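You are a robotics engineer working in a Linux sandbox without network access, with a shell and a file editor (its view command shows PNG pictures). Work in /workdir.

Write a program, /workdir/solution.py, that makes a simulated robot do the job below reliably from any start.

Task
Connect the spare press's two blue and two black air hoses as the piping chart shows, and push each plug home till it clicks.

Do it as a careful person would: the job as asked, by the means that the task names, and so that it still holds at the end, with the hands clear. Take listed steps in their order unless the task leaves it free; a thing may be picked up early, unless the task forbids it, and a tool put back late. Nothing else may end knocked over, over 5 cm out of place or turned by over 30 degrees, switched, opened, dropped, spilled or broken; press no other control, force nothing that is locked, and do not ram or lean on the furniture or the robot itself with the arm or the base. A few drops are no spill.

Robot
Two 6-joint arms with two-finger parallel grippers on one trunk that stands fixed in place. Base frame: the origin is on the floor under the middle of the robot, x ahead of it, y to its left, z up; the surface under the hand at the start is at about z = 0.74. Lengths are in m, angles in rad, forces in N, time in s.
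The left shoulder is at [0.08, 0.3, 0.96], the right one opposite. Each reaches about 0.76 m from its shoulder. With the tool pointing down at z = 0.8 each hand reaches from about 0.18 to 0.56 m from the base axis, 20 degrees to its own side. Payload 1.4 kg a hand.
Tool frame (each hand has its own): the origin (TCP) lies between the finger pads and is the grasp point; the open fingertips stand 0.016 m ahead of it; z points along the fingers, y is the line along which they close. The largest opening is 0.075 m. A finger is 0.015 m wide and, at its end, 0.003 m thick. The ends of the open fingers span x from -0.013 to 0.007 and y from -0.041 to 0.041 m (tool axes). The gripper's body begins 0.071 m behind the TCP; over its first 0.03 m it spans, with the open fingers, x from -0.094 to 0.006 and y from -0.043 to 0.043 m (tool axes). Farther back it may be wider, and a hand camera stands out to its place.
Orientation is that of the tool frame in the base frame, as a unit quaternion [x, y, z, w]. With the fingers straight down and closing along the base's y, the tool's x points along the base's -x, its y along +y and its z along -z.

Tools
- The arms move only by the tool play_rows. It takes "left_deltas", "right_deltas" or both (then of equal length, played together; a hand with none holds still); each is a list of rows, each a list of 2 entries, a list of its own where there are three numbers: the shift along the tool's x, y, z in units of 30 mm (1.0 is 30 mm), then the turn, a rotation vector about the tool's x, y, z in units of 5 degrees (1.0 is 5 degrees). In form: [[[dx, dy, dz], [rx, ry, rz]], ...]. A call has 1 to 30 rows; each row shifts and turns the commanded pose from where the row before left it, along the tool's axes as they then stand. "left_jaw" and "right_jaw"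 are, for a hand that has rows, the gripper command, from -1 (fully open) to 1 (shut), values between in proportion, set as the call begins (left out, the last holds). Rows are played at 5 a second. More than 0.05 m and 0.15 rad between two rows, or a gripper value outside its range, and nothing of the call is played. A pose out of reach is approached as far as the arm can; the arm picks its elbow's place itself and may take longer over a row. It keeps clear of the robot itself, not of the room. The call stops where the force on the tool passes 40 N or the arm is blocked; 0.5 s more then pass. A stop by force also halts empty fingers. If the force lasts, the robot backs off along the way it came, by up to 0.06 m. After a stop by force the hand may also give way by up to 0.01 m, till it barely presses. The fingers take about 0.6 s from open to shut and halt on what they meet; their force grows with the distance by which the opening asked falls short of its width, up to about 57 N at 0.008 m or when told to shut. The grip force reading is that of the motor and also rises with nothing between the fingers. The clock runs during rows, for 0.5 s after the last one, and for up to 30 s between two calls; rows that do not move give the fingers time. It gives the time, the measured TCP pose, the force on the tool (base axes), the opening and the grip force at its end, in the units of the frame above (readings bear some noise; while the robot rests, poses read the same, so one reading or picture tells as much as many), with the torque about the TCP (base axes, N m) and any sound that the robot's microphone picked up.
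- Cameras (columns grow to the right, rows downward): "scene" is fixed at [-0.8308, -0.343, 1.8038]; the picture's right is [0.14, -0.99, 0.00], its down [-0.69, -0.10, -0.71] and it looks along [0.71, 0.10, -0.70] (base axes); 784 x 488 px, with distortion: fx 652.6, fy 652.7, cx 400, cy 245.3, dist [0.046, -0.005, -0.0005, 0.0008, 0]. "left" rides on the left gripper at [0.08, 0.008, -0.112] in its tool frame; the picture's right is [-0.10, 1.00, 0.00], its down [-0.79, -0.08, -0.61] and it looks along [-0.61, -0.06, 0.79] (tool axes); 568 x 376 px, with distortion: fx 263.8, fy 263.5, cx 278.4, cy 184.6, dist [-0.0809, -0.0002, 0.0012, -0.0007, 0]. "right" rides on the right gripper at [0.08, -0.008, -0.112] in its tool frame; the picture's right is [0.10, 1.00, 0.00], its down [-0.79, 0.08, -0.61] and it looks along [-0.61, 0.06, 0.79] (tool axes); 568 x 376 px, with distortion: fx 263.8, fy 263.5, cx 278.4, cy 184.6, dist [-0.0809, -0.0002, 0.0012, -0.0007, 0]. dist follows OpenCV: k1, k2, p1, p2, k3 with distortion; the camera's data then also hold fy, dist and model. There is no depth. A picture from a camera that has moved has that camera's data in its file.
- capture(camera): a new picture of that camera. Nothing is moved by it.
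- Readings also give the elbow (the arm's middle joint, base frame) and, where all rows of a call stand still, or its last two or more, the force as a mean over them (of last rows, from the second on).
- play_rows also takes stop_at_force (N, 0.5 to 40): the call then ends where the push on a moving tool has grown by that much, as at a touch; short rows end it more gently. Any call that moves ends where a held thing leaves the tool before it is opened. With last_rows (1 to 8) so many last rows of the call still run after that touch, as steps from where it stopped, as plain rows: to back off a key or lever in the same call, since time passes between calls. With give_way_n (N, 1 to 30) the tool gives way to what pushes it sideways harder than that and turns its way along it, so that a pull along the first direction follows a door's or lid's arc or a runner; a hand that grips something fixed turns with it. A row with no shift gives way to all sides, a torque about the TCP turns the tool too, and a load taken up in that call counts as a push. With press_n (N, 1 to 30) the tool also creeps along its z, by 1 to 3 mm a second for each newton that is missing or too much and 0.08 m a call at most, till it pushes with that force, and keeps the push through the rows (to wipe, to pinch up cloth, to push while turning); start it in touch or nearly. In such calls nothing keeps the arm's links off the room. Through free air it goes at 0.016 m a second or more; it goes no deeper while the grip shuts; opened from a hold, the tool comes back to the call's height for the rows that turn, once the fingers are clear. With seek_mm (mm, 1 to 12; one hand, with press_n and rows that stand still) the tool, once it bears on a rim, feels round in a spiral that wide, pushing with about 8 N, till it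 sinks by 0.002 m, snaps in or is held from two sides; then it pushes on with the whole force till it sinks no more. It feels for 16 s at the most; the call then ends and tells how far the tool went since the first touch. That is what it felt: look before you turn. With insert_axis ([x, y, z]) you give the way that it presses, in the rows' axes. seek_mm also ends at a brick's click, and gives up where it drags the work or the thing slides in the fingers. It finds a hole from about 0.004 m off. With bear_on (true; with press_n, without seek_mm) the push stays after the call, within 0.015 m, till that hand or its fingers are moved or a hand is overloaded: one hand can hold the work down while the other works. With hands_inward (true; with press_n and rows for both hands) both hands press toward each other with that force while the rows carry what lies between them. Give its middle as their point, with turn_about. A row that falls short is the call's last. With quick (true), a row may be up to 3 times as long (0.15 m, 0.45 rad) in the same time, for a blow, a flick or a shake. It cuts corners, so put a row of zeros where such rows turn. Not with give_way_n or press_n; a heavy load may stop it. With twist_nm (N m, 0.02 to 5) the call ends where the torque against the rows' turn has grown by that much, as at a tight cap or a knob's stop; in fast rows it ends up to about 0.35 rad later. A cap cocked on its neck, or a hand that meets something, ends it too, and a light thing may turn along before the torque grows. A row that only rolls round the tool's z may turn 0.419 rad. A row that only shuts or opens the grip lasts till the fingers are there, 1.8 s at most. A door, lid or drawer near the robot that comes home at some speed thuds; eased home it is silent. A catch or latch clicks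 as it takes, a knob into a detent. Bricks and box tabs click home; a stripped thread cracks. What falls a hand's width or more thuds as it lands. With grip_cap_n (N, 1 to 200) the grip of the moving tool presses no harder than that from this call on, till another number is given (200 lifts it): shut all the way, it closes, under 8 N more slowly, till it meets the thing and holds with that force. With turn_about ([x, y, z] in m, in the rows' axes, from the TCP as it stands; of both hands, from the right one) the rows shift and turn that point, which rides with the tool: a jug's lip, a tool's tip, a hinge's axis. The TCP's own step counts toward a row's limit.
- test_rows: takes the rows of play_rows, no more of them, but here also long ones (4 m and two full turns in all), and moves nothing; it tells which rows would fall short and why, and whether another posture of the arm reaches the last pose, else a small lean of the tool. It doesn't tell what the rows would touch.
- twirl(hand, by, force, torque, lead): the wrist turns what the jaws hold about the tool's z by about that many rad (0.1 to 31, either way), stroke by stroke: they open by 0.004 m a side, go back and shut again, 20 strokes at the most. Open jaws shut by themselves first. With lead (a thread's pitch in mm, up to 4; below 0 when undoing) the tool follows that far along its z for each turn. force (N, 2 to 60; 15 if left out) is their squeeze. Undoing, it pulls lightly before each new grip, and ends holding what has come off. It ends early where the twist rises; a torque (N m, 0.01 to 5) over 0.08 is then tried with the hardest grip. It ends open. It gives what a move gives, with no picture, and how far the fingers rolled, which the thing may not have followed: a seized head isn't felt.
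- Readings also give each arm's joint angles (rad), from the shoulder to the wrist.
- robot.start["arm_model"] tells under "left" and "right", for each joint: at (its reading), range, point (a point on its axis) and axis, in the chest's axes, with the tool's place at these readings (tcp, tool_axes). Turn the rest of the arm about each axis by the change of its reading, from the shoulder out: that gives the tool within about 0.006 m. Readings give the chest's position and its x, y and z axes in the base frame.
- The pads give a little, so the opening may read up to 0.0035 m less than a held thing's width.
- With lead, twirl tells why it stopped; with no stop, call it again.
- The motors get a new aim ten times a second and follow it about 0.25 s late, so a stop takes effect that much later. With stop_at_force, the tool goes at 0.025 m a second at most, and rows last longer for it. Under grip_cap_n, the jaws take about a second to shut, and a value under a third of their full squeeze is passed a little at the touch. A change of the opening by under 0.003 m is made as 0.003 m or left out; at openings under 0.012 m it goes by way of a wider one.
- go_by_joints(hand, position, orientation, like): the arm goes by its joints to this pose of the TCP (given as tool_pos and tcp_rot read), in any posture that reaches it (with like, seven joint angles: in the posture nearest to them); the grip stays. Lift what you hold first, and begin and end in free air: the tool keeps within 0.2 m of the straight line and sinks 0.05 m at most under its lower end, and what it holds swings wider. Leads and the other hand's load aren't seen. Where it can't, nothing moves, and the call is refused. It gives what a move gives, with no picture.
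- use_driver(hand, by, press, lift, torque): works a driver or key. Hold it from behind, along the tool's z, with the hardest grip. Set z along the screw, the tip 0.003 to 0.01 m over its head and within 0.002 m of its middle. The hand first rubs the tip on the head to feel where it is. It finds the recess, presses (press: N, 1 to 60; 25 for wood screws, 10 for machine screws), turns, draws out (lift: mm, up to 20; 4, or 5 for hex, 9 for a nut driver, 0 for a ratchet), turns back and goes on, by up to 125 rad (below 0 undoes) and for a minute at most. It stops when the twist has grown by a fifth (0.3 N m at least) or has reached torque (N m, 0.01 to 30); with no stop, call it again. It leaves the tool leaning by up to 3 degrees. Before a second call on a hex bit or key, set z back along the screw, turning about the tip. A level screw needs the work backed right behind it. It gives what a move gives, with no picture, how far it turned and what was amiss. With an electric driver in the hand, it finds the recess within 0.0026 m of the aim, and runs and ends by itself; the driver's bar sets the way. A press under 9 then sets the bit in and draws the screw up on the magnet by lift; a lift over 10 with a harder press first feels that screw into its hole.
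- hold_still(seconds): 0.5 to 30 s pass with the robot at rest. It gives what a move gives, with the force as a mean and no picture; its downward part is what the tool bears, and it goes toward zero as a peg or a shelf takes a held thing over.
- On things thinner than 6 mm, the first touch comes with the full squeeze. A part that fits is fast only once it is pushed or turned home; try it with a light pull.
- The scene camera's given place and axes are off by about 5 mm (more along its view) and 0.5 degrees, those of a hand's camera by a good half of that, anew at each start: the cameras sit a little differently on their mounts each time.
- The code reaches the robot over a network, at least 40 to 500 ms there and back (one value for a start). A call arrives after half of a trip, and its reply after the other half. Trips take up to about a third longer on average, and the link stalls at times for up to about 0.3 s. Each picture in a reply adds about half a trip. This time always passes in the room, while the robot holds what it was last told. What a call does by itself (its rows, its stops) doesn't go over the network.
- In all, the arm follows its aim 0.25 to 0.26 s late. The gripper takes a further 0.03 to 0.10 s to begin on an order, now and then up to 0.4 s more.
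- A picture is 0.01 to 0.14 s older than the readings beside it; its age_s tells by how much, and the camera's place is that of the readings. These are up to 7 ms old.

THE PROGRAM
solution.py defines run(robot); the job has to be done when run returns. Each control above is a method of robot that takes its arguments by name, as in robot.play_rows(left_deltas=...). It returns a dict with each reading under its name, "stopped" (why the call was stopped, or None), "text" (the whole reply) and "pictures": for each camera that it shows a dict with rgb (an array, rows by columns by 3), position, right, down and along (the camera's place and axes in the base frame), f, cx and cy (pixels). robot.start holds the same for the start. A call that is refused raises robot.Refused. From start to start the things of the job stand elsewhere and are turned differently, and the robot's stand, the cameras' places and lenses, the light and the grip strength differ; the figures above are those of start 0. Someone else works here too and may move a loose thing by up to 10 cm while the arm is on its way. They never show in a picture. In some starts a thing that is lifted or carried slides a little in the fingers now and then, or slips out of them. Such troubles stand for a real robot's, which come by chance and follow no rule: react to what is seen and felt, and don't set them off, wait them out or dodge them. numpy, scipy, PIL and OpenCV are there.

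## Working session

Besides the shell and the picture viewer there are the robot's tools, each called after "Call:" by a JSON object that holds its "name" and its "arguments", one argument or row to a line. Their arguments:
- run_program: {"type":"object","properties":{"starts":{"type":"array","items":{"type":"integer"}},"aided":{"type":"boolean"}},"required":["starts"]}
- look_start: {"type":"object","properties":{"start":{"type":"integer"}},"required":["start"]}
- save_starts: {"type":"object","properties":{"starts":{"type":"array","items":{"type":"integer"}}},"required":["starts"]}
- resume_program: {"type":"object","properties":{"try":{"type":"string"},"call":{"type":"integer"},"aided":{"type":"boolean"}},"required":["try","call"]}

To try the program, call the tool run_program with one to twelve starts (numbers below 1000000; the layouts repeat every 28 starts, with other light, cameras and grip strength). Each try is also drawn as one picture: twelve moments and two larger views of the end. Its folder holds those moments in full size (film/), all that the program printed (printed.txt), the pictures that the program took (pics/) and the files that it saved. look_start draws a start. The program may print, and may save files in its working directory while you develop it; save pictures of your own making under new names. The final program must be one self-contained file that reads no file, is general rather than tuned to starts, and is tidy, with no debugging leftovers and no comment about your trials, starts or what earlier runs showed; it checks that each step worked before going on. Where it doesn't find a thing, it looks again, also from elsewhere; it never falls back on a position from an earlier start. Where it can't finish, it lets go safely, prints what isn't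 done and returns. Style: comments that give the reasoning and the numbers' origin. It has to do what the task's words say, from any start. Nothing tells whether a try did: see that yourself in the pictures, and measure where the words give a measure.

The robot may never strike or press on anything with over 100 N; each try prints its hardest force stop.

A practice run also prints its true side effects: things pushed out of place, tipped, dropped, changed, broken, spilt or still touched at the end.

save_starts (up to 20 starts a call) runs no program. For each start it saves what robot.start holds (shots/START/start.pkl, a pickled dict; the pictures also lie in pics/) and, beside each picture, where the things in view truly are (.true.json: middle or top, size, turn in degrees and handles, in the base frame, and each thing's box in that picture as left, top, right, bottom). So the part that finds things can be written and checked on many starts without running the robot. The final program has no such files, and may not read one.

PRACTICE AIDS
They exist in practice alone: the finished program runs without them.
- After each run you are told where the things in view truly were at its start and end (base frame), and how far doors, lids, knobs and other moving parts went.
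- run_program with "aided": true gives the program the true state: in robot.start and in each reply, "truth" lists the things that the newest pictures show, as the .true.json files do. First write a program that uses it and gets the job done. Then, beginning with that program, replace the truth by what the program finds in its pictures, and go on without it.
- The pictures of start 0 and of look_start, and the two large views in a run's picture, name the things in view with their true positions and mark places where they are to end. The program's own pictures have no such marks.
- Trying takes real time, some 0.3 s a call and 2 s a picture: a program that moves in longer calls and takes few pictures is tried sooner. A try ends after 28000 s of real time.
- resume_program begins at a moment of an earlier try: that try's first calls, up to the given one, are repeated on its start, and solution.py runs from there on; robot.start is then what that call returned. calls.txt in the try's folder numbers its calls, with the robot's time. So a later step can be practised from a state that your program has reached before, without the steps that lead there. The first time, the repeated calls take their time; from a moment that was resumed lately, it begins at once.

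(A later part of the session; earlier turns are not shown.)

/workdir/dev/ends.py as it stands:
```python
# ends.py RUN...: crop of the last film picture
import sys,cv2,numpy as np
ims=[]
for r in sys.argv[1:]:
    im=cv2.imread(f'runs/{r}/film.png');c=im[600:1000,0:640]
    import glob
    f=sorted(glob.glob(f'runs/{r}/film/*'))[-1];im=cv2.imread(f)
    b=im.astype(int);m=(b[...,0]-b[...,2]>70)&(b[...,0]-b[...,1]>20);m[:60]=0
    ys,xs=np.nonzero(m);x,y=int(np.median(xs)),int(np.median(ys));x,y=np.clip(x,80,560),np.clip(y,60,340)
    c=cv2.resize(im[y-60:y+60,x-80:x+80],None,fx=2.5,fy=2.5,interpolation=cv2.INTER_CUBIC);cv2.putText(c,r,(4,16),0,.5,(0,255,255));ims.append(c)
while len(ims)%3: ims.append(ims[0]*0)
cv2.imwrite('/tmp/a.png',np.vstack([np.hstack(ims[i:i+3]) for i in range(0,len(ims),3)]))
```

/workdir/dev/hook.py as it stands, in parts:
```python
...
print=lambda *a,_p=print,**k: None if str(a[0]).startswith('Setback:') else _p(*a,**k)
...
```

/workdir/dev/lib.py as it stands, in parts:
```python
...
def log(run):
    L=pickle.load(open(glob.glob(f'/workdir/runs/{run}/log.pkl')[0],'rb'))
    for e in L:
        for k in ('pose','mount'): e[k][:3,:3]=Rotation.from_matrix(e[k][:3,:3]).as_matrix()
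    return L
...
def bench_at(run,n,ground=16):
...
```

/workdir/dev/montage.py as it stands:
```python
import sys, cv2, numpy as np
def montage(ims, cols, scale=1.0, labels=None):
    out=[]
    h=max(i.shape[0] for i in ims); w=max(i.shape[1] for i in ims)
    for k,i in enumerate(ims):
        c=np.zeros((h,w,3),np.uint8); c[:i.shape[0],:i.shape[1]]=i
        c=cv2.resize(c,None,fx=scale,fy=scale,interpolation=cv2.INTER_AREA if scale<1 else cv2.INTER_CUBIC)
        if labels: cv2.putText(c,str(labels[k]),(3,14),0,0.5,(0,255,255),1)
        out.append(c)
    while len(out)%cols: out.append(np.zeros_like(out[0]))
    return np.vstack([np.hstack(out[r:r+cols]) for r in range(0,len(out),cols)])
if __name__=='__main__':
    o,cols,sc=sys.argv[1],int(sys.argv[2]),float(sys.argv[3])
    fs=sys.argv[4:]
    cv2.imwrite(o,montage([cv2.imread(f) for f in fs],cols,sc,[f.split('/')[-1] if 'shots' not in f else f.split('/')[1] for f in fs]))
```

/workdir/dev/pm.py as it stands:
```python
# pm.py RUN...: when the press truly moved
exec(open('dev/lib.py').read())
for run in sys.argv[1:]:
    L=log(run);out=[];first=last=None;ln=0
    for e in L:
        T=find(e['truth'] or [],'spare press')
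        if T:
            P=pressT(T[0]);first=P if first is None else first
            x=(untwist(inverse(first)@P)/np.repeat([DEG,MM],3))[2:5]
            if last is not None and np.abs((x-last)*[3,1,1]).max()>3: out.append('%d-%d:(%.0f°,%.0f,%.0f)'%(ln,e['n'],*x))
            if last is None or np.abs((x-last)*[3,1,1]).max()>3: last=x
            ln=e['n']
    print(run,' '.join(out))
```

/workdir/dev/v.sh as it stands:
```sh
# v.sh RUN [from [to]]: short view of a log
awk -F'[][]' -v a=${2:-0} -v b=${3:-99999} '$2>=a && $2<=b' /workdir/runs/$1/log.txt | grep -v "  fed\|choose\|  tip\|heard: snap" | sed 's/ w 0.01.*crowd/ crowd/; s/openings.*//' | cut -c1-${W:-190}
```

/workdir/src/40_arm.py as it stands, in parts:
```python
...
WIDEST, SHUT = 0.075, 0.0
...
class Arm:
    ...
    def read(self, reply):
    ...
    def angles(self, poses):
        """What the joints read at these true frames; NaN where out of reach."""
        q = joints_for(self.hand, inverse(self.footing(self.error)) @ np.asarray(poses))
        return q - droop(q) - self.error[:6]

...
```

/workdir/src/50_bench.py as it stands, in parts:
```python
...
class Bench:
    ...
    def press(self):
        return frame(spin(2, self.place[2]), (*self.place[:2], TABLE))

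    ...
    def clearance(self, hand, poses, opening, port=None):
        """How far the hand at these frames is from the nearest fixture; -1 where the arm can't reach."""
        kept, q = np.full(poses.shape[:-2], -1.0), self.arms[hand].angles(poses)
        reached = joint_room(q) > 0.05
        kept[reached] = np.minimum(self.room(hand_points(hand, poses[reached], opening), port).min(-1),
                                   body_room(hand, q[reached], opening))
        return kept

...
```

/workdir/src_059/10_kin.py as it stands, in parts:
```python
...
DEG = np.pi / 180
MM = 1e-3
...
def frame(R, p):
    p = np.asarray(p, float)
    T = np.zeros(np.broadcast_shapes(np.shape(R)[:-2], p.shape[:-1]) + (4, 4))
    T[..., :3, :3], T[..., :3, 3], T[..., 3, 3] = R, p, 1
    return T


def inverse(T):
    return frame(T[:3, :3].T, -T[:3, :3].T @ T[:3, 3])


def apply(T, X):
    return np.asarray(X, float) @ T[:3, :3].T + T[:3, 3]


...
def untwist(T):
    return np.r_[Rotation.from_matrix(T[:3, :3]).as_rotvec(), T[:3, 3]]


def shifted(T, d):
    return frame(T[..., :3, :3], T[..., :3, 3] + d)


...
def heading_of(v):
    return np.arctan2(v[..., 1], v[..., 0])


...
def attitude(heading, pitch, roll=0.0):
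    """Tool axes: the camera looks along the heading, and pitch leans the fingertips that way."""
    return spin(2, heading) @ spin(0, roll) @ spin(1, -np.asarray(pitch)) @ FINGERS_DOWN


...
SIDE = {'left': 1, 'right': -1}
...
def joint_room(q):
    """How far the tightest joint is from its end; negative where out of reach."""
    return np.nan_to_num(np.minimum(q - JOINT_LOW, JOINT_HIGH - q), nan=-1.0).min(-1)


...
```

```bash
cd /workdir; cp -r src src_061; sed -n 80,200p dev/hook.py; W=200 sh dev/v.sh 061_start76 | head -40; W=200 sh dev/v.sh 061_start77 | tail -60
```

```text
    q=s.q;fr=_sys._getframe(1);r=_play(s,aims,*a,**k)
    if len(aims): MOVES.append(dict(n=NOW['n'],hand=s.hand,q0=q,aims=np.array(aims),q1=s.q,r=r,by=fr.f_code.co_name,free=fr.f_locals.get('free'),held=s.held is not None,lag=s.lag.copy(),goals=fr.f_locals.get('goals')))
    return r
Arm.play=_p
def save(): _pk.dump(MOVES,open('moves.pkl','wb'));_pk.dump(LOG,open('log.pkl','wb'))
VERB=False
def _b(s,r,poses,*a,**k):
    if VERB: say('    follow',((s.pose[:3,3]-poses[-1][:3,3])*1e3).round(1),'dq',((s.q-s.joints(poses)[-1])*1e3).round(),'turn',((s.joints(poses)[-1]-s._q)*1e3).round(),'lag',(s.lag*1e3).round().ravel().astype(int))
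def _a(s,*a,**k): s._q=s.q
_wrap(Arm,'follow',_a,_b)
def _b(s,r,t,sense,d,port=None):
    b=s.bench;P=true_press();say('shoved',port,d*sense,'F',NOW.get('F'),'moved',(untwist(inverse(b.chart)@b.press)/np.repeat([DEG,MM],3))[2:5].round(1),'err',None if P is None else ((b.press-P)[:2,3]*1e3).round(1),'room',[round(1e3*max(seat_room(b,h,p,SEAT_PITCHES[1]) for h in SIDE)) for p in PORT_U])
_wrap(Job,'shove',after=_b)
_wrap(Job,'room_wanted',after=lambda s,r:say('room wanted',r))
_si=Setback.__init__
def _b(s,why): _si(s,why);say('SETBACK',why,[f.name for f in _tb.extract_stack()[-7:-1] if f.name!='g'],'openings',[a.opening for a in NOW['bench'].arms.values()])
Setback.__init__=_b
def _b(s,r,plugs,port,*a): say('choose',port,a,'of',len(plugs),r[0] and (uvh(r[0].plug.pose),r[0].plug.back),None if r[1] is None else uvh(r[1]))
_wrap(Job,'choose',after=_b)
def _b(s,r,line,way): a=s.arm;t=apply(a.held,(TIP,0,0));say('  fed',((apply(a.pose,t)-apply(line,t))@s.bench.press[:3,:3]*1e3).round(1))
_wrap(Handling,'feed',after=_b)
def run(robot):
    robot=Tap(robot);j=Job(robot);t0=_time.process_time()
    try: j.work();j.finish()
    except Exception: _tb.print_exc(file=_sys.stdout,limit=-3)
    b=j.bench;print('cpu %d'%(_time.process_time()-t0),'moves',sum(j.moves.values()),'shift',(untwist(inverse(b.chart)@b.press)/np.repeat([DEG,MM],3))[2:5].round());save()
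print=lambda *a,_p=print,**k: None if str(a[0]).startswith('Setback:') else _p(*a,**k)
MOST_SETBACKS=8
[35] scan u(281,-171,-165)1.0 u(242,-182,-163)0.1 u(242,-340,174)0.1 a(-358,-1,14)0.0 a(-452,-39,22)0.3 a(-413,-26,18)0.4 a(-318,3,11)0.1
[35] take blue (281,-171,-165) right flip 0 pitch 24 roll 0 crowd 0.96
[56]  held [-2.2 -0.7 13.4] tilt -3.5 true (-2, 0.785) crowd 0.96 gt 0
[56] lay (280,26,-89) PULL 0.19
[71]   pushes 4:30.0/16^0.0 4:57.8/17^0.0 4:87.4/21^0.0 4:114.4/19^0.0 4:130.2/13^0.0 4:136.6/8^0.0 5:141.4/5^0.0 6:145.8/5^0.0 7:150.0/5^0.0 8:156.9/7^0.0 9:166.7/7^0.0 9:176.2/6^0.0 9:186.4/7^0.0 9:
[89] scan u(245,-336,177)0.2 u(243,-178,-164)0.2 u(207,-330,175)0.0 a(-357,-8,15)0.0 a(-451,-47,23)0.3 a(-412,-33,19)0.4 a(-318,-2,12)0.1
[89] take blue (243,-178,-164) right flip 0 pitch 18 roll 0 crowd 0.21
[104]   touch True [-0.1 -1.8 -5.2]
[133]  held [-10.4  -0.1  14.9] tilt -0.4 true (1, 0.786) crowd 0.11 gt 0
[133] lay (278,-59,-90) PULL 0.19
[146]   pushes 4:24.6/11^0.0 4:39.3/8^0.0 4:46.0/5^0.0 5:48.9/3^0.0 6:52.9/3^0.0 7:56.0/3^0.0 9:59.2/2^0.0 10:61.7/1^0.0 12:66.9/3^0.0 12:146.9/45^0.0 4:181.4/22^0.0 4:213.0/23^0.0
[158]   touch True [ -1.8  -3.1 -10.4]
[170] scan u(245,-337,178)0.2 u(490,-55,-92)0.1 u(209,-326,178)0.0 u(314,-145,124)0.0 a(-322,-4,12)0.1 a(-417,-35,19)0.4 a(-455,-49,23)0.3 a(-362,-10,15)0.0
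[170] room wanted (0.036000000000000004, 0.036000000000000004)
[191]   pushes 4:2.1/1^0.0 9:3.6/1^0.0 9:3.6/1^0.0 10:3.9/1^0.0 11:4.2/1^0.0 13:4.4/1^0.0 14:4.5/1^0.0 15:4.7/1^0.0 16:4.8/1^0.0 17:5.4/1^0.0 18:7.8/2^0.0 19:14.3/3^0.0 19:19.1/4^0.0 19:34.8/5^0.0
[195] shoved RIGHT A 0.03 F 18.5253 moved [ 3.8  4.  16.8] err [ 0.2 -0.9] room [13, 13, 13, 2, 1, 2, 13, 13]
[195] room wanted (0.042, 0.024)
[216]   pushes 4:0.1/0^0.0 9:1.6/0^0.0 9:1.7/0^0.0 10:2.0/0^0.0 11:2.4/0^0.0 12:2.6/0^0.0 14:2.6/0^0.0 15:2.7/0^0.0 16:2.9/0^0.0 17:3.1/0^0.0 18:3.4/1^0.0 20:4.4/1^0.0 21:7.5/1^0.0 21:13.6/3^0.0 20:26
[221] shoved LEFT A 0.03 F 18.8987 moved [ 0.1  0.5 30.7] err [-1.2 -0.7] room [13, 13, 13, 13, 8, 6, 13, 13]
[221] room wanted (0.042, 0.024)
[241]   pushes 4:1.3/1^0.0 9:2.9/1^0.0 9:3.0/1^0.0 10:3.3/1^0.0 11:3.6/1^0.0 12:3.9/1^0.0 14:3.9/1^0.0 15:3.9/1^0.0 16:3.9/1^0.0 17:4.3/2^0.0 18:4.6/2^0.0 20:5.9/2^0.0 21:7.8/2^0.0 21:14.5/4^0.0 21:33
[246] shoved LEFT A 0.0157 F 20.9371 moved [-4.3 -1.3 47.6] err [ 0.9 -1.4] room [13, 13, 13, 13, 13, 13, 13, 13]
[258] scan u(239,-352,-177)0.0 u(329,-165,124)0.5 u(501,-70,-92)0.1 u(274,-367,-178)0.2 a(-441,-123,25)0.1 a(-351,-78,14)0.0 a(-405,-106,19)0.1 a(-313,-68,12)0.0
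[259] take black (-358,-278,58) left flip 0 pitch 12 roll 0 crowd 0.15
[259]   PINCH 0.17
[276]   w 0.0048
[276] lay (-560,-249,0) (True,)
[299] scan u(274,-367,-178)0.2 u(501,-70,-92)0.1 u(329,-165,124)0.5 u(239,-352,-177)0.0 a(-350,-74,19)0.0 a(-381,-172,-60)0.0 a(-489,-79,-13)0.5 a(-311,-66,16)0.2
[299] take black (-311,-66,16) right flip 0 pitch 12 roll 0 crowd 0.15
[317]  held [-10.1  -0.2  12.9] tilt 4.7 true (5, 0.783) crowd 0.00 gt 0
[317] seat LEFT B
[350]   pushes 4:3.7/0^0.0 11:8.8/1^0.1 15:7.3/-0^-0.6 16:11.5/0^-0.6
[363] scan u(275,-366,-178)0.2 u(501,-68,-92)0.1 u(329,-164,124)0.5 u(240,-351,-177)0.0 a(-384,-180,-59)0.2 a(-275,-146,51)0.0 a(-495,-88,-12)0.5
[363] take black (-275,-146,51) right flip 0 pitch 6 roll 0 crowd 0.00
[385]  held [-11.3  -0.1  11.3] tilt -1.8 true (0, 0.784) crowd 0.00 gt -0
[385] seat 3
[386]   duck (-276,-142,48) z 784 blu[ 259 -252  744]^747 blu[424 -68 746]^752 bla[-503 -220  745]^748 bla[-156 -200  772]^786
[412]   pushes 4:5.4/-1^0.0 11:9.4/-0^0.0 15:6.5/-1^-0.4 16:6.3/-2^-0.0 17:6.5/-2^0.9 18:11.5/2^1.9
[426] scan u(275,-365,-178)0.2 u(240,-351,-177)0.0 u(499,-71,-90)0.3 u(328,-165,128)0.0 a(-496,-82,-14)0.3 a(-384,-177,-53)0.2
[427] take blue (281,-187,-150) right flip 0 pitch 12 roll 0 crowd 0.19
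[420] scan u(370,16,-40)0.7 u(-217,-192,-31)0.2 u(-262,-170,-21)0.0 u(342,29,-23)0.0 a(-320,42,-57)0.5 a(-254,-36,-64)0.2
[420] take blue (342,29,-23) left flip 0 pitch 12 roll 0 crowd 0.04
[436]   touch True [ 1.5  0.8 -3.1]
[440]  held [-11.3  -0.1  12.9] tilt 0.5 true (0, 0.782) crowd 0.00 gt 0
[440] seat RIGHT A
[464]   pushes 4:3.9/0^0.0 11:8.7/1^0.1 15:7.5/-1^-0.4 16:11.6/0^0.0
[467] room wanted (0.042, 0.036000000000000004)
[477] scan u(286,-99,-38)0.6 u(-216,-193,-31)0.2 u(-262,-171,-21)0.0 a(-319,42,-57)0.5 a(-254,-36,-64)0.2
[477] take blue (286,-99,-38) left flip 0 pitch 6 roll 0 crowd 0.57
[497]  held [-11.3  -0.2  11.1] tilt 3.9 true (4, 0.786) crowd 0.09 gt 0
[497] seat 2
[502]   duck (95,-103,0) z 764 blu[-286 -287  745]^747 blu[ 156 -184  769]^786 bla[-378  -64  749]^761 bla[ -64 -159  782]^786
[518]   pushes 4:5.0/-0^0.0 11:10.0/0^0.1 15:11.0/0^-0.8 16:15.5/1^-0.9
[521] room wanted (0.042, 0.036000000000000004)
[533] scan u(-262,-172,-21)0.4 u(-219,-196,-25)0.1 a(-255,-40,-62)0.4 a(-321,39,-57)0.5
[533] take black (-394,-124,-72) left flip 1 pitch 12 roll 0 crowd 0.00
[533]   PINCH 0.164
[554]   w 0.0044
[554] lay (476,-202,29) (True,)
[568]   touch True [ 1.2 -2.8 -3.6]
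[571] room wanted (0.036000000000000004, 0.036000000000000004)
[587] scan u(-264,-174,-19)0.2 u(-220,-197,-25)0.1 a(376,-79,12)0.7
[587] take black (444,-239,68) left flip 1 pitch 12 roll 0 crowd 0.13
[587]   PINCH 0.17
[605]   w 0.0048
[605] lay (330,-287,29) (True,)
[620] room wanted (0.036000000000000004, 0.036000000000000004)
[629] scan u(-264,-174,-19)0.2 u(-220,-197,-25)0.1 a(289,-114,6)0.0 a(359,-109,-1)0.0
[629] take black (289,-114,6) left flip 0 pitch 12 roll 0 crowd 0.00
[662]  held [-10.3   0.   10.7] tilt -9.8 true (-10, 0.785) crowd 0.00 gt -8
[662] seat RIGHT B
[682]   pushes 4:3.7/3^0.0 11:5.3/3^0.1
[706]   pushes 4:3.5/2^0.0 11:9.0/2^0.0 15:6.7/-0^-0.3 16:7.1/-0^-0.1 17:13.2/1^-0.0 17:7.9/1^-0.5 18:25.0/3^-0.9
[709] room wanted (0.036000000000000004, 0.036000000000000004)
[717] scan u(-274,-168,-22)0.2 u(-231,-193,-28)0.1 a(314,-137,-56)0.0
[717] take black (314,-137,-56) left flip 0 pitch 12 roll 0 crowd 0.03
[739]  held [-9.8 -0.2 13. ] tilt 4.4 true (4, 0.785) crowd 0.00 gt 0
[739] seat 4
[743]   duck (95,-97,0) z 765 blu[-302 -279  745]^747 blu[  80 -149  771]^786 bla[ 129 -184  765]^787 bla[ -63 -157  776]^785
[766]   pushes 4:4.0/0^0.0 11:8.6/1^0.1 15:7.2/1^-0.8 16:11.4/0^-1.0
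[781] scan u(-230,-197,-28)0.0 u(-271,-168,-26)0.0
[781] take blue (-230,-197,-28) left flip 0 pitch 12 roll 0 crowd 0.00
[801]  held [-7.6 -0.  11.6] tilt 5.2 true (5, 0.787) crowd 0.00 gt 0
[801] seat LEFT A
[828]   pushes 4:4.1/1^0.0 11:8.9/1^0.1 15:7.1/1^-0.6 16:10.8/1^-0.8
[838] scan u(-286,-131,33)0.1
[838] take blue (-286,-131,33) left flip 0 pitch 0 roll 0 crowd 0.08
[860]  held [-15.5  -0.1   9.1] tilt -1.9 true (0, 0.786) crowd 0.01 gt -1
[860] seat 1
[865]   duck (-95,-98,0) z 774 blu[-151 -184  771]^785 blu[  79 -152  777]^786 bla[  94 -171  773]^787 bla[ -64 -157  766]^785
[887]   pushes 4:5.0/-0^0.0 11:9.6/0^0.0
[901]   pushes 4:1.7/-2^0.0 11:7.0/-2^0.1 15:8.2/-0^-0.7 16:6.2/-0^-0.3 17:9.7/1^-0.1
[904] SETBACK the press cannot be reached ['<module>', 'run', 'work', 'draw_back', 'shove'] 
[904] SETBACK the press cannot be reached ['<module>', 'run', 'work', 'draw_back', 'shove'] 
[904] SETBACK the press cannot be reached ['<module>', 'run', 'work', 'draw_back', 'shove'] 
[904] SETBACK the press cannot be reached ['<module>', 'run', 'work', 'draw_back', 'shove'] 
[904] SETBACK the press cannot be reached ['<module>', 'run', 'work', 'draw_back', 'shove'] 
[904] SETBACK the press cannot be reached ['<module>', 'run', 'work', 'draw_back', 'shove'] 
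[904] SETBACK the press cannot be reached ['<module>', 'run', 'work', 'draw_back', 'shove'] 
[904] SETBACK the press cannot be reached ['<module>', 'run', 'work', 'draw_back', 'shove'] 
```

```bash
cd /workdir; cat src/30_press.py | head -60; cat src/10_kin.py | sed -n 1,163p
```

```text
# ---------------------------------------------------------------- the press
# Its frame: u runs from LEFT to RIGHT, v backwards, z up from the table. The sizes were measured
# in hand pictures, with the plate's 0.42 m as the scale.

PORT_U = {'LEFT A': -0.18, 'LEFT B': -0.14, '1': -0.051, '2': -0.017, '3': 0.017, '4': 0.051,
          'RIGHT B': 0.14, 'RIGHT A': 0.18}
# The piping chart: each hose's colour, its port on a cylinder and its port on the valve. In this order
# no plug has to go between two others, and the widest hose hangs low, under the black one beside it.
HOSES = (('black', 'LEFT B', '3'), ('blue', 'RIGHT A', '2'), ('black', 'RIGHT B', '4'), ('blue', 'LEFT A', '1'))
COLOUR_OF = {port: colour for colour, *ports in HOSES for port in ports}
MOUTH_V, PORT_Z, BORE, RING = -0.0597, 0.0451, 2.26 * MM, 6.95 * MM
PLATE_U, PLATE_V, PLATE_TOP, BLOCK_TOP, BEVEL = 0.2108, 0.0653, 0.01, 0.0653, (-0.0467, 0.063)
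PORT_LABEL, NAME_LABEL = (0.0113, -0.043, -0.023), (0.1273, 0.1925, 0.0002, 0.0208)
PRESS_BOXES = np.array([[(-PLATE_U, -PLATE_V, 0), (PLATE_U, PLATE_V, PLATE_TOP)],
                        [(-0.0705, -0.047, 0), (0.0705, -0.007, BLOCK_TOP)],  # valve
                        [(-0.022, -0.022, 0), (0.022, -0.009, 0.094)],  # its knob
                        [(-0.104, 0.005, 0), (0.104, 0.05, 0.06)],  # rams and work
                        [(-0.195, -0.047, 0), (-0.123, 0.048, BLOCK_TOP)],  # cylinders
                        [(0.123, -0.047, 0), (0.195, 0.048, BLOCK_TOP)],
                        [(-0.125, -0.008, 0), (-0.104, 0.05, 0.086)],  # uprights
                        [(0.104, -0.008, 0), (0.125, 0.05, 0.086)]])


def mouth(port):
    return np.array([PORT_U[port], MOUTH_V, PORT_Z])


def press_edges():
    edges = Edges()

    def label(u0, u1, v0, v1, kind, count, front):
        edges.line((u0, *front), (u1, *front), (0, -1, 0), kind, count)
        edges.line((u0, v1, BLOCK_TOP), (u1, v1, BLOCK_TOP), (0, 1, 0), kind, count)
        for u, out in ((u0, -1), (u1, 1)):
            edges.line((u, v0, BLOCK_TOP), (u, v1, BLOCK_TOP), (out, 0, 0), kind, 3)

    for port, u in PORT_U.items():
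        # The block's bright bevel outshines the label's front edge right behind it.
        label(u - PORT_LABEL[0], u + PORT_LABEL[0], *PORT_LABEL[1:], 'white', 3, BEVEL)
        for kind, radius, angles in (('bore', BORE, range(0, 360, 45)), ('brass', RING, range(180, 361, 36))):
            for angle in angles:
                out = spin(1, -angle * DEG)[:, 0]
                point, along = mouth(port) + radius * out, np.cross(out, (0, 1, 0)) * MM
                edges.line(point - along, point + along, out, kind, 1)
    for s in (-1, 1):
        label(*sorted((s * NAME_LABEL[0], s * NAME_LABEL[1])), *NAME_LABEL[2:], 'blue', 7, (NAME_LABEL[2], BLOCK_TOP))
        edges.line((s * PLATE_U, -PLATE_V, PLATE_TOP), (s * PLATE_U, PLATE_V, PLATE_TOP), (s, 0, 0), 'plate', 12)
    edges.line((-PLATE_U, -PLATE_V, PLATE_TOP), (PLATE_U, -PLATE_V, PLATE_TOP), (0, -1, 0), 'plate', 48)
    return edges.done()


PRESS_EDGES = press_edges()


def press_maps(shot, sigma):
    """For each kind of edge a map that is higher on its inner side, whatever the exposure."""
    r, g, b = np.log(blur(shot.rgb, sigma) + 12).transpose(2, 0, 1)
    light = (r + g + b) / 3
import cv2
import numpy as np
from scipy import ndimage
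from scipy.sparse import csr_matrix
from scipy.sparse.csgraph import dijkstra
from scipy.spatial.transform import Rotation

DEG = np.pi / 180
MM = 1e-3
TABLE = 0.74
UP = np.array([0.0, 0.0, 1.0])
PLATFORM = np.array([(-0.08, -0.43, 0.8), (0.16, 0.43, 0.855)])  # the robot's own, seen in the pictures


# ---------------------------------------------------------------- frames

def unit(v):
    v = np.asarray(v, float)
    return v / np.maximum(np.linalg.norm(v, axis=-1, keepdims=True), 1e-12)


def wrap(angle):
    return (angle + np.pi) % (2 * np.pi) - np.pi


def spin(axis, angle):
    """Rotation about x (0), y (1) or z (2); the angle may be an array."""
    c, s = np.cos(angle), np.sin(angle)
    i, j = (axis + 1) % 3, (axis + 2) % 3
    R = np.zeros(np.shape(angle) + (3, 3))
    R[..., axis, axis] = 1
    R[..., i, i], R[..., i, j], R[..., j, i], R[..., j, j] = c, -s, s, c
    return R


def frame(R, p):
    p = np.asarray(p, float)
    T = np.zeros(np.broadcast_shapes(np.shape(R)[:-2], p.shape[:-1]) + (4, 4))
    T[..., :3, :3], T[..., :3, 3], T[..., 3, 3] = R, p, 1
    return T


def inverse(T):
    return frame(T[:3, :3].T, -T[:3, :3].T @ T[:3, 3])


def apply(T, X):
    return np.asarray(X, float) @ T[:3, :3].T + T[:3, 3]


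def twist(x):
    """The frame for six numbers: a rotation vector and a shift."""
    R = Rotation.from_rotvec(np.array(x[..., :3]).reshape(-1, 3)).as_matrix()
    return frame(R.reshape(x.shape[:-1] + (3, 3)), x[..., 3:])


def untwist(T):
    return np.r_[Rotation.from_matrix(T[:3, :3]).as_rotvec(), T[:3, 3]]


def shifted(T, d):
    return frame(T[..., :3, :3], T[..., :3, 3] + d)


def between(A, B, share):
    return A @ twist(share * untwist(inverse(A) @ B))


def heading_of(v):
    return np.arctan2(v[..., 1], v[..., 0])


def level(heading):
    return np.stack([np.cos(heading), np.sin(heading), np.zeros_like(heading)], -1)


FINGERS_DOWN = np.diag([-1.0, 1.0, -1.0])


def attitude(heading, pitch, roll=0.0):
    """Tool axes: the camera looks along the heading, and pitch leans the fingertips that way."""
    return spin(2, heading) @ spin(0, roll) @ spin(1, -np.asarray(pitch)) @ FINGERS_DOWN


# ---------------------------------------------------------------- the arms' geometry
# Link lengths and joint ranges are those of robot.start["arm_model"]. Its third joint never
# moves, and the signs are changed so that both arms share one set of formulas.

SIDE = {'left': 1, 'right': -1}
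SHOULDER, UPPER_ARM, FOREARM, WRIST_DROP = 0.02, 0.264, (0.245, 0.06), 0.074
WRIST_TO_TCP = np.array([0.044, 0.0, 0.1663])
JOINT_LOW = np.array([-2.58, -1.536, 0.55, -1.536, -1.536, -2.06])  # elbow: short of stretched
JOINT_HIGH = np.array([2.58, 2.06, 3.054, 1.536, 1.536, 2.06])


def arm_base(hand):
    return np.array([0.06, 0.3 * SIDE[hand], 0.96])


def chain(hand, q):
    """The tool's frame, and each joint's axis and a point on it; q may be an array of postures."""
    q = np.moveaxis(q, -1, 0)
    R, p = spin(2, q[0]), arm_base(hand)
    axes, points = [R[..., 2]], [p]
    for angle, link in ((q[1], (SHOULDER, 0, 0)), (q[2] - np.pi / 2, (0, 0, UPPER_ARM)),
                        (q[3] - np.pi / 2, (FOREARM[0], 0, FOREARM[1]))):
        p = p + R @ link
        R = R @ spin(1, angle)
        axes.append(R[..., 1])
        points.append(p)
    p = p - R[..., 2] * WRIST_DROP
    for axis, angle in ((0, q[4]), (2, q[5])):
        R = R @ spin(axis, angle)
        axes.append(R[..., axis])
        points.append(p)
    R = R @ FINGERS_DOWN
    return frame(R, p + R @ WRIST_TO_TCP), axes, points


def tool_frame(hand, q):
    return chain(hand, q)[0]


def jacobian(hand, q, point=(0, 0, 0)):
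    """How a point of the tool moves with each joint (3 x 6)."""
    T, axes, points = chain(hand, q)
    return np.cross(axes, apply(T, point) - points).T


def joints_for(hand, T):
    """Elbow-up joint angles for one tool frame or an array of them; NaN where out of reach."""
    R = T[..., :3, :3]
    wrist = T[..., :3, 3] - R @ WRIST_TO_TCP - arm_base(hand)
    swing = heading_of(wrist)
    M = spin(2, -swing) @ R @ FINGERS_DOWN
    lean = np.arctan2(M[..., 0, 2], M[..., 2, 2])
    out = np.hypot(wrist[..., 0], wrist[..., 1]) - SHOULDER + WRIST_DROP * np.sin(lean)
    up = wrist[..., 2] + WRIST_DROP * np.cos(lean)
    fore = np.hypot(*FOREARM)
    cosine = (out ** 2 + up ** 2 - UPPER_ARM ** 2 - fore ** 2) / (2 * UPPER_ARM * fore)
    bend = np.arccos(np.where(np.abs(cosine) <= 1, cosine, np.nan))
    shoulder = np.arctan2(out, up) - np.arctan2(fore * np.sin(bend), UPPER_ARM + fore * np.cos(bend))
    elbow = bend + np.arctan2(FOREARM[1], FOREARM[0])
    return np.stack([swing, shoulder, elbow, lean - shoulder - elbow + np.pi,
                     -np.arcsin(M[..., 1, 2].clip(-1, 1)), np.arctan2(M[..., 1, 0], M[..., 1, 1])], -1)


def joint_room(q):
    """How far the tightest joint is from its end; negative where out of reach."""
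    return np.nan_to_num(np.minimum(q - JOINT_LOW, JOINT_HIGH - q), nan=-1.0).min(-1)


def polar(hand, T):
    """A tool frame as bearing and distance from the shoulder, height, heading less bearing, pitch and roll."""
    x, y, _ = T[:3, 3] - arm_base(hand)
    heading, roll, lean = Rotation.from_matrix(T[:3, :3] @ FINGERS_DOWN).as_euler('ZXY')
    return np.array([np.arctan2(y, x), np.hypot(x, y), T[2, 3], wrap(heading - np.arctan2(y, x)), -lean, roll])


def from_polar(hand, x):
    bearing, distance, height, heading, pitch, roll = np.moveaxis(x, -1, 0)
    place = arm_base(hand) * [1, 1, 0] + distance[..., None] * level(bearing) + height[..., None] * UP
    return frame(attitude(bearing + heading, pitch, roll), place)
```

```bash
cd /workdir; grep -E "shoved|room wanted" runs/061_start77/log.txt | cut -c1-200 | head; python3 dev/pm.py 061_start77 | tail -20; cat dev/lib.py; cat dev/ed.py; cat dev/x10.py
```

```text
[32] room wanted (0.03, 0.048)
[57] shoved RIGHT A 0.03 F 21.5656 moved [ 5.4  4.5 16.5] err [ 1.1 -1.7] room [13, 13, -3, -1, -3, 13, 13, 13]
[57] room wanted (0.03, 0.048)
[86] shoved LEFT A 0.03 F 19.8774 moved [ 1.2  2.7 29.7] err [ 2.1 -2.7] room [13, 13, 4, 1, 1, 13, 13, 13]
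[86] room wanted (0.024, 0.048)
[110] shoved RIGHT A 0.0185 F 18.7783 moved [ 3.8  2.5 38.9] err [ 1.6 -1.4] room [13, 13, 4, 8, 12, 13, 13, 13]
[110] room wanted (0.048, 0.024)
[150] room wanted (0.03, 0.048)
[213] room wanted (0.048, 0.024)
[274] room wanted (0.024, 0.048)
061_start77 34-57:(6°,2,19) 59-86:(2°,-1,32) 88-110:(4°,-0,41) 705-711:(8°,1,53)
# loads all parts of the program into one namespace for offline work
import glob,pickle,sys,json,time
sys.path.insert(0,'/workdir/dev')
for _f in sorted(glob.glob('/workdir/src/*.py')): exec(compile(open(_f).read(),_f,'exec'))
from montage import montage
np.set_printoptions(precision=4,suppress=True,linewidth=200)
def start(s): return pickle.load(open(f'/workdir/shots/{s}/start.pkl','rb'))
def truth(s):
    out=[]
    for c in ('scene','left','right'):
        for t in json.load(open(f'/workdir/shots/{s}/pics/000_{c}.true.json'))['things']:
            if not any(t['name']==o['name'] and t['centre']==o['centre'] for o in out): out.append(t)
    return out
def find(tr,name): return [t for t in tr if t['name']==name]
def pressT(t): return frame(spin(2,t['yaw']*DEG),[t['centre'][0],t['centre'][1],.74])
def plugdir(t): y=(t['yaw']-90)*DEG;s=np.sin(t['tilt']*DEG);return np.array([np.cos(y)*s,np.sin(y)*s,-np.cos(t["tilt"]*DEG)])
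def readT(r,h): return frame(Rotation.from_quat(r[h+'_tcp_rot']).as_matrix(),r[h+'_tool_pos'])
def camT(p): return frame(np.array([p['right'],p['down'],p['along']]).T,p['position'])
def dots(im,uv,s,col=(0,0,255),r=10):
    for u in (np.asarray(uv).reshape(-1,2)+.5)*s-.5:
        if np.isfinite(u).all() and np.abs(u).max()<1e4: cv2.circle(im,tuple((u*8).round().astype(int)),r,col,-1,cv2.LINE_AA,3)
    return im
def big(rgb,s,g=.8): return cv2.resize((255*(rgb[:,:,::-1]/255.)**g).astype(np.uint8),None,fx=s,fy=s,interpolation=cv2.INTER_CUBIC)
def log(run):
    L=pickle.load(open(glob.glob(f'/workdir/runs/{run}/log.pkl')[0],'rb'))
    for e in L:
        for k in ('pose','mount'): e[k][:3,:3]=Rotation.from_matrix(e[k][:3,:3]).as_matrix()
    return L
def shot_of(e,pose=None):
    sh=Shot(dict(e['pic'],rgb=cv2.imdecode(e['png'],1)),e['pose'] if pose is None else pose,e['opening']);sh.mask_hand(e['mount']);sh.view=e['view'];sh.maps=materials(sh);return sh

def draw_ground(b,tr=None,sc=1,crop=True):
    g=b.ground;im=np.dstack([g['blue']*255+g['seen']*40,g['table']*110+g['seen']*40+g['blue']*120,g['black']*200+g['seen']*40]).clip(0,255).astype(np.uint8)
    def poly(X,c): cv2.polylines(im,[np.c_[cells_of(X)][:,::-1].astype(np.int32)],True,c,1)
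    for lo,hi in PRESS_BOXES[:1]: poly(apply(b.press,[(lo[0],lo[1],0),(hi[0],lo[1],0),(hi[0],hi[1],0),(lo[0],hi[1],0)]),(255,255,255))
    lo,hi=PLATFORM;poly(np.array([(lo[0],lo[1],0),(hi[0],lo[1],0),(hi[0],hi[1],0),(lo[0],hi[1],0)]),(0,255,255))
    for p in b.loose: poly(apply(p.pose,patch((-20,),(-6,6)).tolist()+[(.025,0,0)]),(255,255,255))
    if not crop: return im
    return cv2.resize(im[::-1,::-1][50:-80,60:-60],None,fx=sc,fy=sc,interpolation=cv2.INTER_AREA)
class FakeRobot:
    def __init__(s,n): s.start=start(n)
def bench_at(run,n,ground=16):
    L=log(run);job=Job(FakeRobot(0));b=job.bench;E=[x for x in L if x['n']<=n]
    for h,a in b.arms.items():
        own=[x for x in E if x['hand']==h];a.first=own[0]['q'];a.mount=own[-1]['mount'];a.error=np.r_[own[-1]['error'],0][:10];a.q=own[-1]['q'];a.opening=own[-1]['opening'];a.held=own[-1]['held']
    b.place=[x for x in L if x['place'] is not None][5]['place'];b.chart=b.press
    for e in [x for x in E if x['place'] is not None and x['held'] is None][-ground:] if ground else []:
        b.place=e['place'];b.plugged=e['plugged'];b.note_table(shot_of(e))
    b.place=E[-1]['place'];b.plugged=set(E[-1]['plugged']);job.calibrated=True
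    for h,a in b.arms.items(): a.shot=shot_of([x for x in E if x['hand']==h][-1])
    return job,b
def at(b,u,v,h,z=LYING_Z): return b.press@frame(spin(2,(h+90)*DEG),(u*MM,v*MM,z-TABLE))
def uvh(b,T): u,v,z=apply(inverse(b.press),T[:3,3])*1e3;return '(%d,%d,%d)'%(u,v,wrap(heading_of(T[:3,0])-b.place[2]-np.pi/2)/DEG)
def pol(h,T): return (polar(h,T)/[DEG,1e-3,1e-3,DEG,DEG,DEG]).round()
def scatter(x,y,c,title,xl,yl,W=420,H=340):
    im=np.full((H,W,3),255,np.uint8);f=lambda a,b:(int(30+(a-xl[0])/(xl[1]-xl[0])*(W-40)),int(H-20-(b-yl[0])/(yl[1]-yl[0])*(H-45)))
    for a in np.linspace(*xl,5): cv2.line(im,f(a,yl[0]),f(a,yl[1]),(220,)*3);cv2.putText(im,'%g'%a,(f(a,0)[0]-12,H-5),0,.4,(0,0,0))
    for b in np.linspace(*yl,5): cv2.line(im,f(xl[0],b),f(xl[1],b),(220,)*3);cv2.putText(im,'%g'%b,(0,f(0,b)[1]),0,.4,(0,0,0))
    for a,b,k in zip(x,y,c): cv2.circle(im,f(np.clip(a,*xl),np.clip(b,*yl)),3,{'g':(0,160,0),'y':(0,200,200),'o':(0,120,255),'r':(0,0,255),'b':(255,0,0)}[k],-1 if k!='g' else 1)
    cv2.putText(im,title,(30,14),0,.45,(0,0,0));return im
def sub(f,a,b):
    f='/workdir/src/'+f if '/' not in f else f
    s=open(f).read();assert s.count(a)==1,(f,a,s.count(a));open(f,'w').write(s.replace(a,b))
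def cut(f,a,b,new):
    f='/workdir/src/'+f if '/' not in f else f
    s=open(f).read();i=s.index(a);j=s.index(b,i) if b else len(s);open(f,'w').write(s[:i]+new+s[j:])
def run(robot):
    robot=Tap(robot);j,H=restore(robot);b=j.bench
    b.plugged=set(PORT_U);j.look_at_press(b.arms['right']);print(untwist(inverse(b.chart)@b.press))
    globals().update(MOST_SHIFT=0.037);j.draw_back();j.finish();save();print(open('log.txt').read())
```

```bash
cd /workdir; cat > dev/d1.py <<'E'
exec(open('/workdir/dev/lib.py').read())
job,b=bench_at(sys.argv[1],int(sys.argv[2]),0)
print(b.place,untwist(inverse(b.chart)@b.press))
L=log(sys.argv[1]);T=[t for e in L for t in e['truth'] or [] if 'chart' in t['name']]
print(T[-1]);print(apply(inverse(b.chart),T[-1]['centre']), apply(inverse(b.chart),T[-1].get('corners',[[0,0,0]])))
sense=-1;way=sense*b.press[:3,1]
for target in [(-.18,.053,.05),(.18,.053,.05),(-.115,.053,.078),(.115,.053,.078),(0,.053,.05)]:
  for hand in SIDE:
    for facing in (1,-1):
      point=np.array([-3,4.5*facing*sense,6])*MM;o=[]
      for pitch in (0,12*DEG,-8*DEG):
        R=attitude(heading_of(facing*b.press[:3,0]),pitch);line=frame(R,apply(b.press,target)-R@point)
        q=b.arms[hand].angles(shifted(line,.02*way));o.append((round(1e3*b.clearance(hand,shifted(line,np.outer([-.012],way)),SHUT)[0]),round(float(joint_room(q)),2)))
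      print(target,hand,facing,o)
E
python3 dev/d1.py 061_start77 904; python3 dev/ends.py 061_start77
```

```text
[ 0.2875  0.4946 -0.8494] [0.     0.     0.1235 0.0047 0.0494 0.    ]
{'name': 'piping chart', 'centre': [0.449, 0.584, 0.873], 'size': [0.42, 0.193, 0.265], 'yaw': -44.0, 'tilt': 0, 'foot_top_z': [0.74, 1.005]}
[0.0218 0.2332 0.133 ] [[ 0.2517 -0.4667 -0.74  ]]
(-0.18, 0.053, 0.05) left 1 [(1, 0.11), (1, 0.01), (-1, 0.17)]
(-0.18, 0.053, 0.05) left -1 [(0, 0.74), (-1, 0.89), (1, 0.63)]
(-0.18, 0.053, 0.05) right 1 [(-1000, -1.0), (-1000, -1.0), (-1000, -1.0)]
(-0.18, 0.053, 0.05) right -1 [(-1000, -1.0), (-1000, -1.0), (-1000, -1.0)]
(0.18, 0.053, 0.05) left 1 [(-25, 0.75), (-25, 0.89), (-25, 0.64)]
(0.18, 0.053, 0.05) left -1 [(-25, 0.09), (-1000, -0.01), (-25, 0.14)]
(0.18, 0.053, 0.05) right 1 [(-1000, -1.0), (-1000, -1.0), (-1000, -1.0)]
(0.18, 0.053, 0.05) right -1 [(-1000, -1.0), (-1000, -1.0), (-1000, -1.0)]
(-0.115, 0.053, 0.078) left 1 [(10, 0.29), (10, 0.18), (5, 0.35)]
(-0.115, 0.053, 0.078) left -1 [(9, 0.72), (8, 0.81), (9, 0.65)]
(-0.115, 0.053, 0.078) right 1 [(-1000, -1.0), (-1000, -1.0), (-1000, -1.0)]
(-0.115, 0.053, 0.078) right -1 [(-1000, -1.0), (-1000, -1.0), (-1000, -1.0)]
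(0.115, 0.053, 0.078) left 1 [(-5, 0.72), (-2, 0.81), (-12, 0.65)]
(0.115, 0.053, 0.078) left -1 [(-5, 0.26), (-5, 0.15), (-10, 0.33)]
(0.115, 0.053, 0.078) right 1 [(-1000, -1.0), (-1000, -1.0), (-1000, -1.0)]
(0.115, 0.053, 0.078) right -1 [(-1000, -1.0), (-1000, -1.0), (-1000, -1.0)]
(0, 0.053, 0.05) left 1 [(-9, 0.62), (-6, 0.51), (-15, 0.69)]
(0, 0.053, 0.05) left -1 [(-8, 0.6), (-8, 0.49), (-9, 0.67)]
(0, 0.053, 0.05) right 1 [(-1000, -1.0), (-1000, -1.0), (-1000, -1.0)]
(0, 0.053, 0.05) right -1 [(-1000, -1.0), (-1000, -1.0), (-1000, -1.0)]
```

View /tmp/a.png

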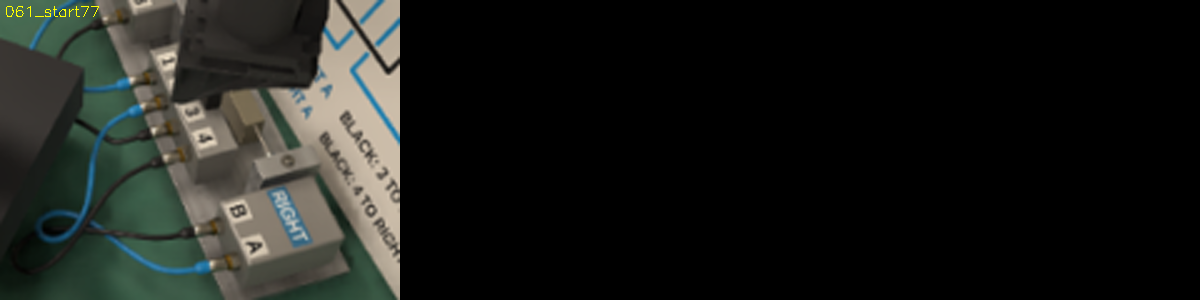

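```bash
cd /workdir; grep -n "short by\|robot's body\|SETBACK" runs/06[01]_*/log.txt runs/059_*/log.txt | cut -c1-230 | head -40; grep -n -B12 -A6 "SETBACK" runs/061_start72/log.txt | cut -c1-200 | head -60
```

```text
runs/061_start72/log.txt:34:[195]    > ["right hand out of reach, approached as far as the arm can: row 22 (row 22: the arm would meet the robot's body; short by 0.005 m and 0.0 rad)"]
runs/061_start72/log.txt:139:[666]    > ["right hand out of reach, approached as far as the arm can: row 2 (row 2: the arm would meet the robot's body; short by 0.01 m and 0.017 rad)"]
runs/061_start72/log.txt:140:[668]    > ["right hand out of reach, approached as far as the arm can: row 4 (row 4: the arm would meet the robot's body; short by 0.006 m and 0.017 rad)"]
runs/061_start72/log.txt:141:[668] SETBACK the arm fell short ['bring', 'seat', 'approach', 'follow'] openings [0.0204, 0.0124]
runs/061_start72/log.txt:151:[768]    > ["right hand out of reach, approached as far as the arm can: row 2 (row 2: the arm would meet the robot's body; short by 0.006 m and 0.017 rad)"]
runs/061_start72/log.txt:152:[770]    > ["right hand out of reach, approached as far as the arm can: row 3 (row 3: the arm would meet the robot's body; short by 0.008 m and 0.017 rad)"]
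runs/061_start72/log.txt:154:[772]    > ["right hand out of reach, approached as far as the arm can: row 3 (row 3: the arm would meet the robot's body; short by 0.007 m and 0.017 rad)"]
runs/061_start72/log.txt:155:[774]    > ["right hand out of reach, approached as far as the arm can: row 2 (row 2: the arm would meet the robot's body; short by 0.006 m and 0.017 rad)"]
runs/061_start72/log.txt:156:[776]    > ["right hand out of reach, approached as far as the arm can: row 3 (row 3: the arm would meet the robot's body; short by 0.009 m and 0.035 rad)"]
runs/061_start72/log.txt:157:[778]    > ["right hand out of reach, approached as far as the arm can: row 3 (row 3: the arm would meet the robot's body; short by 0.009 m and 0.035 rad)"]
runs/061_start72/log.txt:158:[780]    > ["right hand out of reach, approached as far as the arm can: row 3 (row 3: the arm would meet the robot's body; short by 0.009 m and 0.035 rad)"]
runs/061_start72/log.txt:159:[782]    > ["right hand out of reach, approached as far as the arm can: row 3 (row 3: the arm would meet the robot's body; short by 0.009 m and 0.035 rad)"]
runs/061_start72/log.txt:161:[784]    > ["right hand out of reach, approached as far as the arm can: row 2 (row 2: the arm would meet the robot's body; short by 0.004 m and 0.017 rad)"]
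runs/061_start72/log.txt:162:[786]    > ["right hand out of reach, approached as far as the arm can: row 2 (row 2: the arm would meet the robot's body; short by 0.003 m and 0.017 rad)"]
runs/061_start72/log.txt:163:[788]    > ["right hand out of reach, approached as far as the arm can: row 2 (row 2: the arm would meet the robot's body; short by 0.007 m and 0.035 rad)"]
runs/061_start72/log.txt:164:[790]    > ["right hand out of reach, approached as far as the arm can: row 2 (row 2: the arm would meet the robot's body; short by 0.008 m and 0.035 rad)"]
runs/061_start72/log.txt:166:[794]    > ["right hand out of reach, approached as far as the arm can: row 2 (row 2: the arm would meet the robot's body; short by 0.004 m and 0.0 rad)"]
runs/061_start72/log.txt:167:[796]    > ["right hand out of reach, approached as far as the arm can: row 2 (row 2: the arm would meet the robot's body; short by 0.008 m and 0.017 rad)"]
runs/061_start72/log.txt:168:[798]    > ["right hand out of reach, approached as far as the arm can: row 3 (row 3: the arm would meet the robot's body; short by 0.009 m and 0.035 rad)"]
runs/061_start72/log.txt:169:[800]    > ["right hand out of reach, approached as far as the arm can: row 3 (row 3: the arm would meet the robot's body; short by 0.009 m and 0.035 rad)"]
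runs/061_start72/log.txt:171:[802]    > ["right hand out of reach, approached as far as the arm can: row 3 (row 3: the arm would meet the robot's body; short by 0.007 m and 0.035 rad)"]
runs/061_start72/log.txt:172:[804]    > ["right hand out of reach, approached as far as the arm can: row 3 (row 3: the arm would meet the robot's body; short by 0.008 m and 0.035 rad)"]
runs/061_start72/log.txt:173:[806]    > ["right hand out of reach, approached as far as the arm can: row 3 (row 3: the arm would meet the robot's body; short by 0.007 m and 0.035 rad)"]
runs/061_start72/log.txt:174:[808]    > ["right hand out of reach, approached as far as the arm can: row 3 (row 3: the arm would meet the robot's body; short by 0.008 m and 0.035 rad)"]
runs/061_start72/log.txt:175:[810]    > ["right hand out of reach, approached as far as the arm can: row 3 (row 3: the arm would meet the robot's body; short by 0.009 m and 0.035 rad)"]
runs/061_start72/log.txt:176:[812]    > ["right hand out of reach, approached as far as the arm can: row 3 (row 3: the arm would meet the robot's body; short by 0.009 m and 0.035 rad)"]
runs/061_start76/log.txt:86:[537] SETBACK the fingers hold no hose, or more than one ['step', 'begin_hose', 'clear_away', 'bring', 'pinch'] openings [0.0201, 0.0007]
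runs/061_start76/log.txt:92:[562] SETBACK the hose is not where it was ['step', 'begin_hose', 'clear_away', 'bring', 'pinch'] openings [0.0201, 0.0258]
runs/061_start76/log.txt:98:[586] SETBACK the hose is not where it was ['step', 'begin_hose', 'clear_away', 'bring', 'pinch'] openings [0.0201, 0.0258]
runs/061_start76/log.txt:103:[610] SETBACK the hose is not where it was ['work', 'step', 'begin_hose', 'bring', 'pinch'] openings [0.0201, 0.0258]
runs/061_start76/log.txt:113:[679] SETBACK the hose is not where it was ['work', 'step', 'begin_hose', 'bring', 'pinch'] openings [0.0201, 0.0262]
runs/061_start76/log.txt:118:[703] SETBACK the hose is not where it was ['work', 'step', 'begin_hose', 'bring', 'pinch'] openings [0.0201, 0.0262]
runs/061_start76/log.txt:124:[737] SETBACK the fingers hold no hose, or more than one ['work', 'step', 'begin_hose', 'bring', 'pinch'] openings [0.0201, 0.0]
runs/061_start76/log.txt:129:[773] SETBACK the fingers hold no hose, or more than one ['work', 'step', 'begin_hose', 'bring', 'pinch'] openings [0.0201, 0.002]
runs/061_start77/log.txt:222:[904] SETBACK the press cannot be reached ['<module>', 'run', 'work', 'draw_back', 'shove'] openings [0.0229, 0.0204]
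runs/061_start77/log.txt:223:[904] SETBACK the press cannot be reached ['<module>', 'run', 'work', 'draw_back', 'shove'] openings [0.0229, 0.0204]
runs/061_start77/log.txt:224:[904] SETBACK the press cannot be reached ['<module>', 'run', 'work', 'draw_back', 'shove'] openings [0.0229, 0.0204]
runs/061_start77/log.txt:225:[904] SETBACK the press cannot be reached ['<module>', 'run', 'work', 'draw_back', 'shove'] openings [0.0229, 0.0204]
runs/061_start77/log.txt:226:[904] SETBACK the press cannot be reached ['<module>', 'run', 'work', 'draw_back', 'shove'] openings [0.0229, 0.0204]
runs/061_start77/log.txt:227:[904] SETBACK the press cannot be reached ['<module>', 'run', 'work', 'draw_back', 'shove'] openings [0.0229, 0.0204]
129-[622]    > ['heard: snap']
130-[622]   pushes 4:2.8/-0^0.0 11:8.2/0^0.0 15:6.4/-0^-0.8 16:10.6/1^-0.8
131-[638] scan u(-277,-128,-24)0.0 u(-224,-159,-28)0.5 a(328,-122,-58)0.3
132-[638] choose 4 ('RIGHT B',) of 1 ('(328,-122,-58)', 0.0) None
133-[638] take black (328,-122,-58) right flip 0 pitch 6 roll 0 crowd 0.31
134-[656]  held [-10.3  -0.1  11.1] tilt 3.1 true (4, 0.783) w 0.0122 crowd 0.00 gt 0
135-[656] seat 4
136-[661]   duck (97,-82,0) z 794 blu[-291 -250  744]^747 blu[  90 -147  778]^787 bla[ 130 -181  779]^795 bla[ -57 -165  771]^785
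137-[664]   tip [-0.6  6.2 55.2] [-0.  3.]   true [ 0.6  4.6 58. ] dir [2. 6.] press [ 303. -458.]
138-[665]   tip [-1.4  4.1 27.8] [-0.  3.]   true [ 0.6  4.6 58. ] dir [2. 6.] press [ 303. -458.]
139-[666]    > ["right hand out of reach, approached as far as the arm can: row 2 (row 2: the arm would meet the robot's body; short by 0.01 m and 0.017 rad)"]
140-[668]    > ["right hand out of reach, approached as far as the arm can: row 4 (row 4: the arm would meet the robot's body; short by 0.006 m and 0.017 rad)"]
141:[668] SETBACK the arm fell short ['bring', 'seat', 'approach', 'follow'] openings [0.0204, 0.0124]
142-[670] lay (319,-119,-59) (False,)
143-[701] scan u(-275,-124,-24)0.0 u(-241,-175,-30)0.2 a(314,-118,-56)0.0
144-[701] choose 4 ('RIGHT B',) of 1 ('(314,-118,-56)', 0.0) None
145-[701] take black (314,-118,-56) right flip 0 pitch 6 roll 0 crowd 0.02
146-[759]  held [-12.6  -0.1   9. ] tilt -6.6 true (-6, 0.788) w 0.0121 crowd 0.00 gt -7
147-[759] seat 4
```

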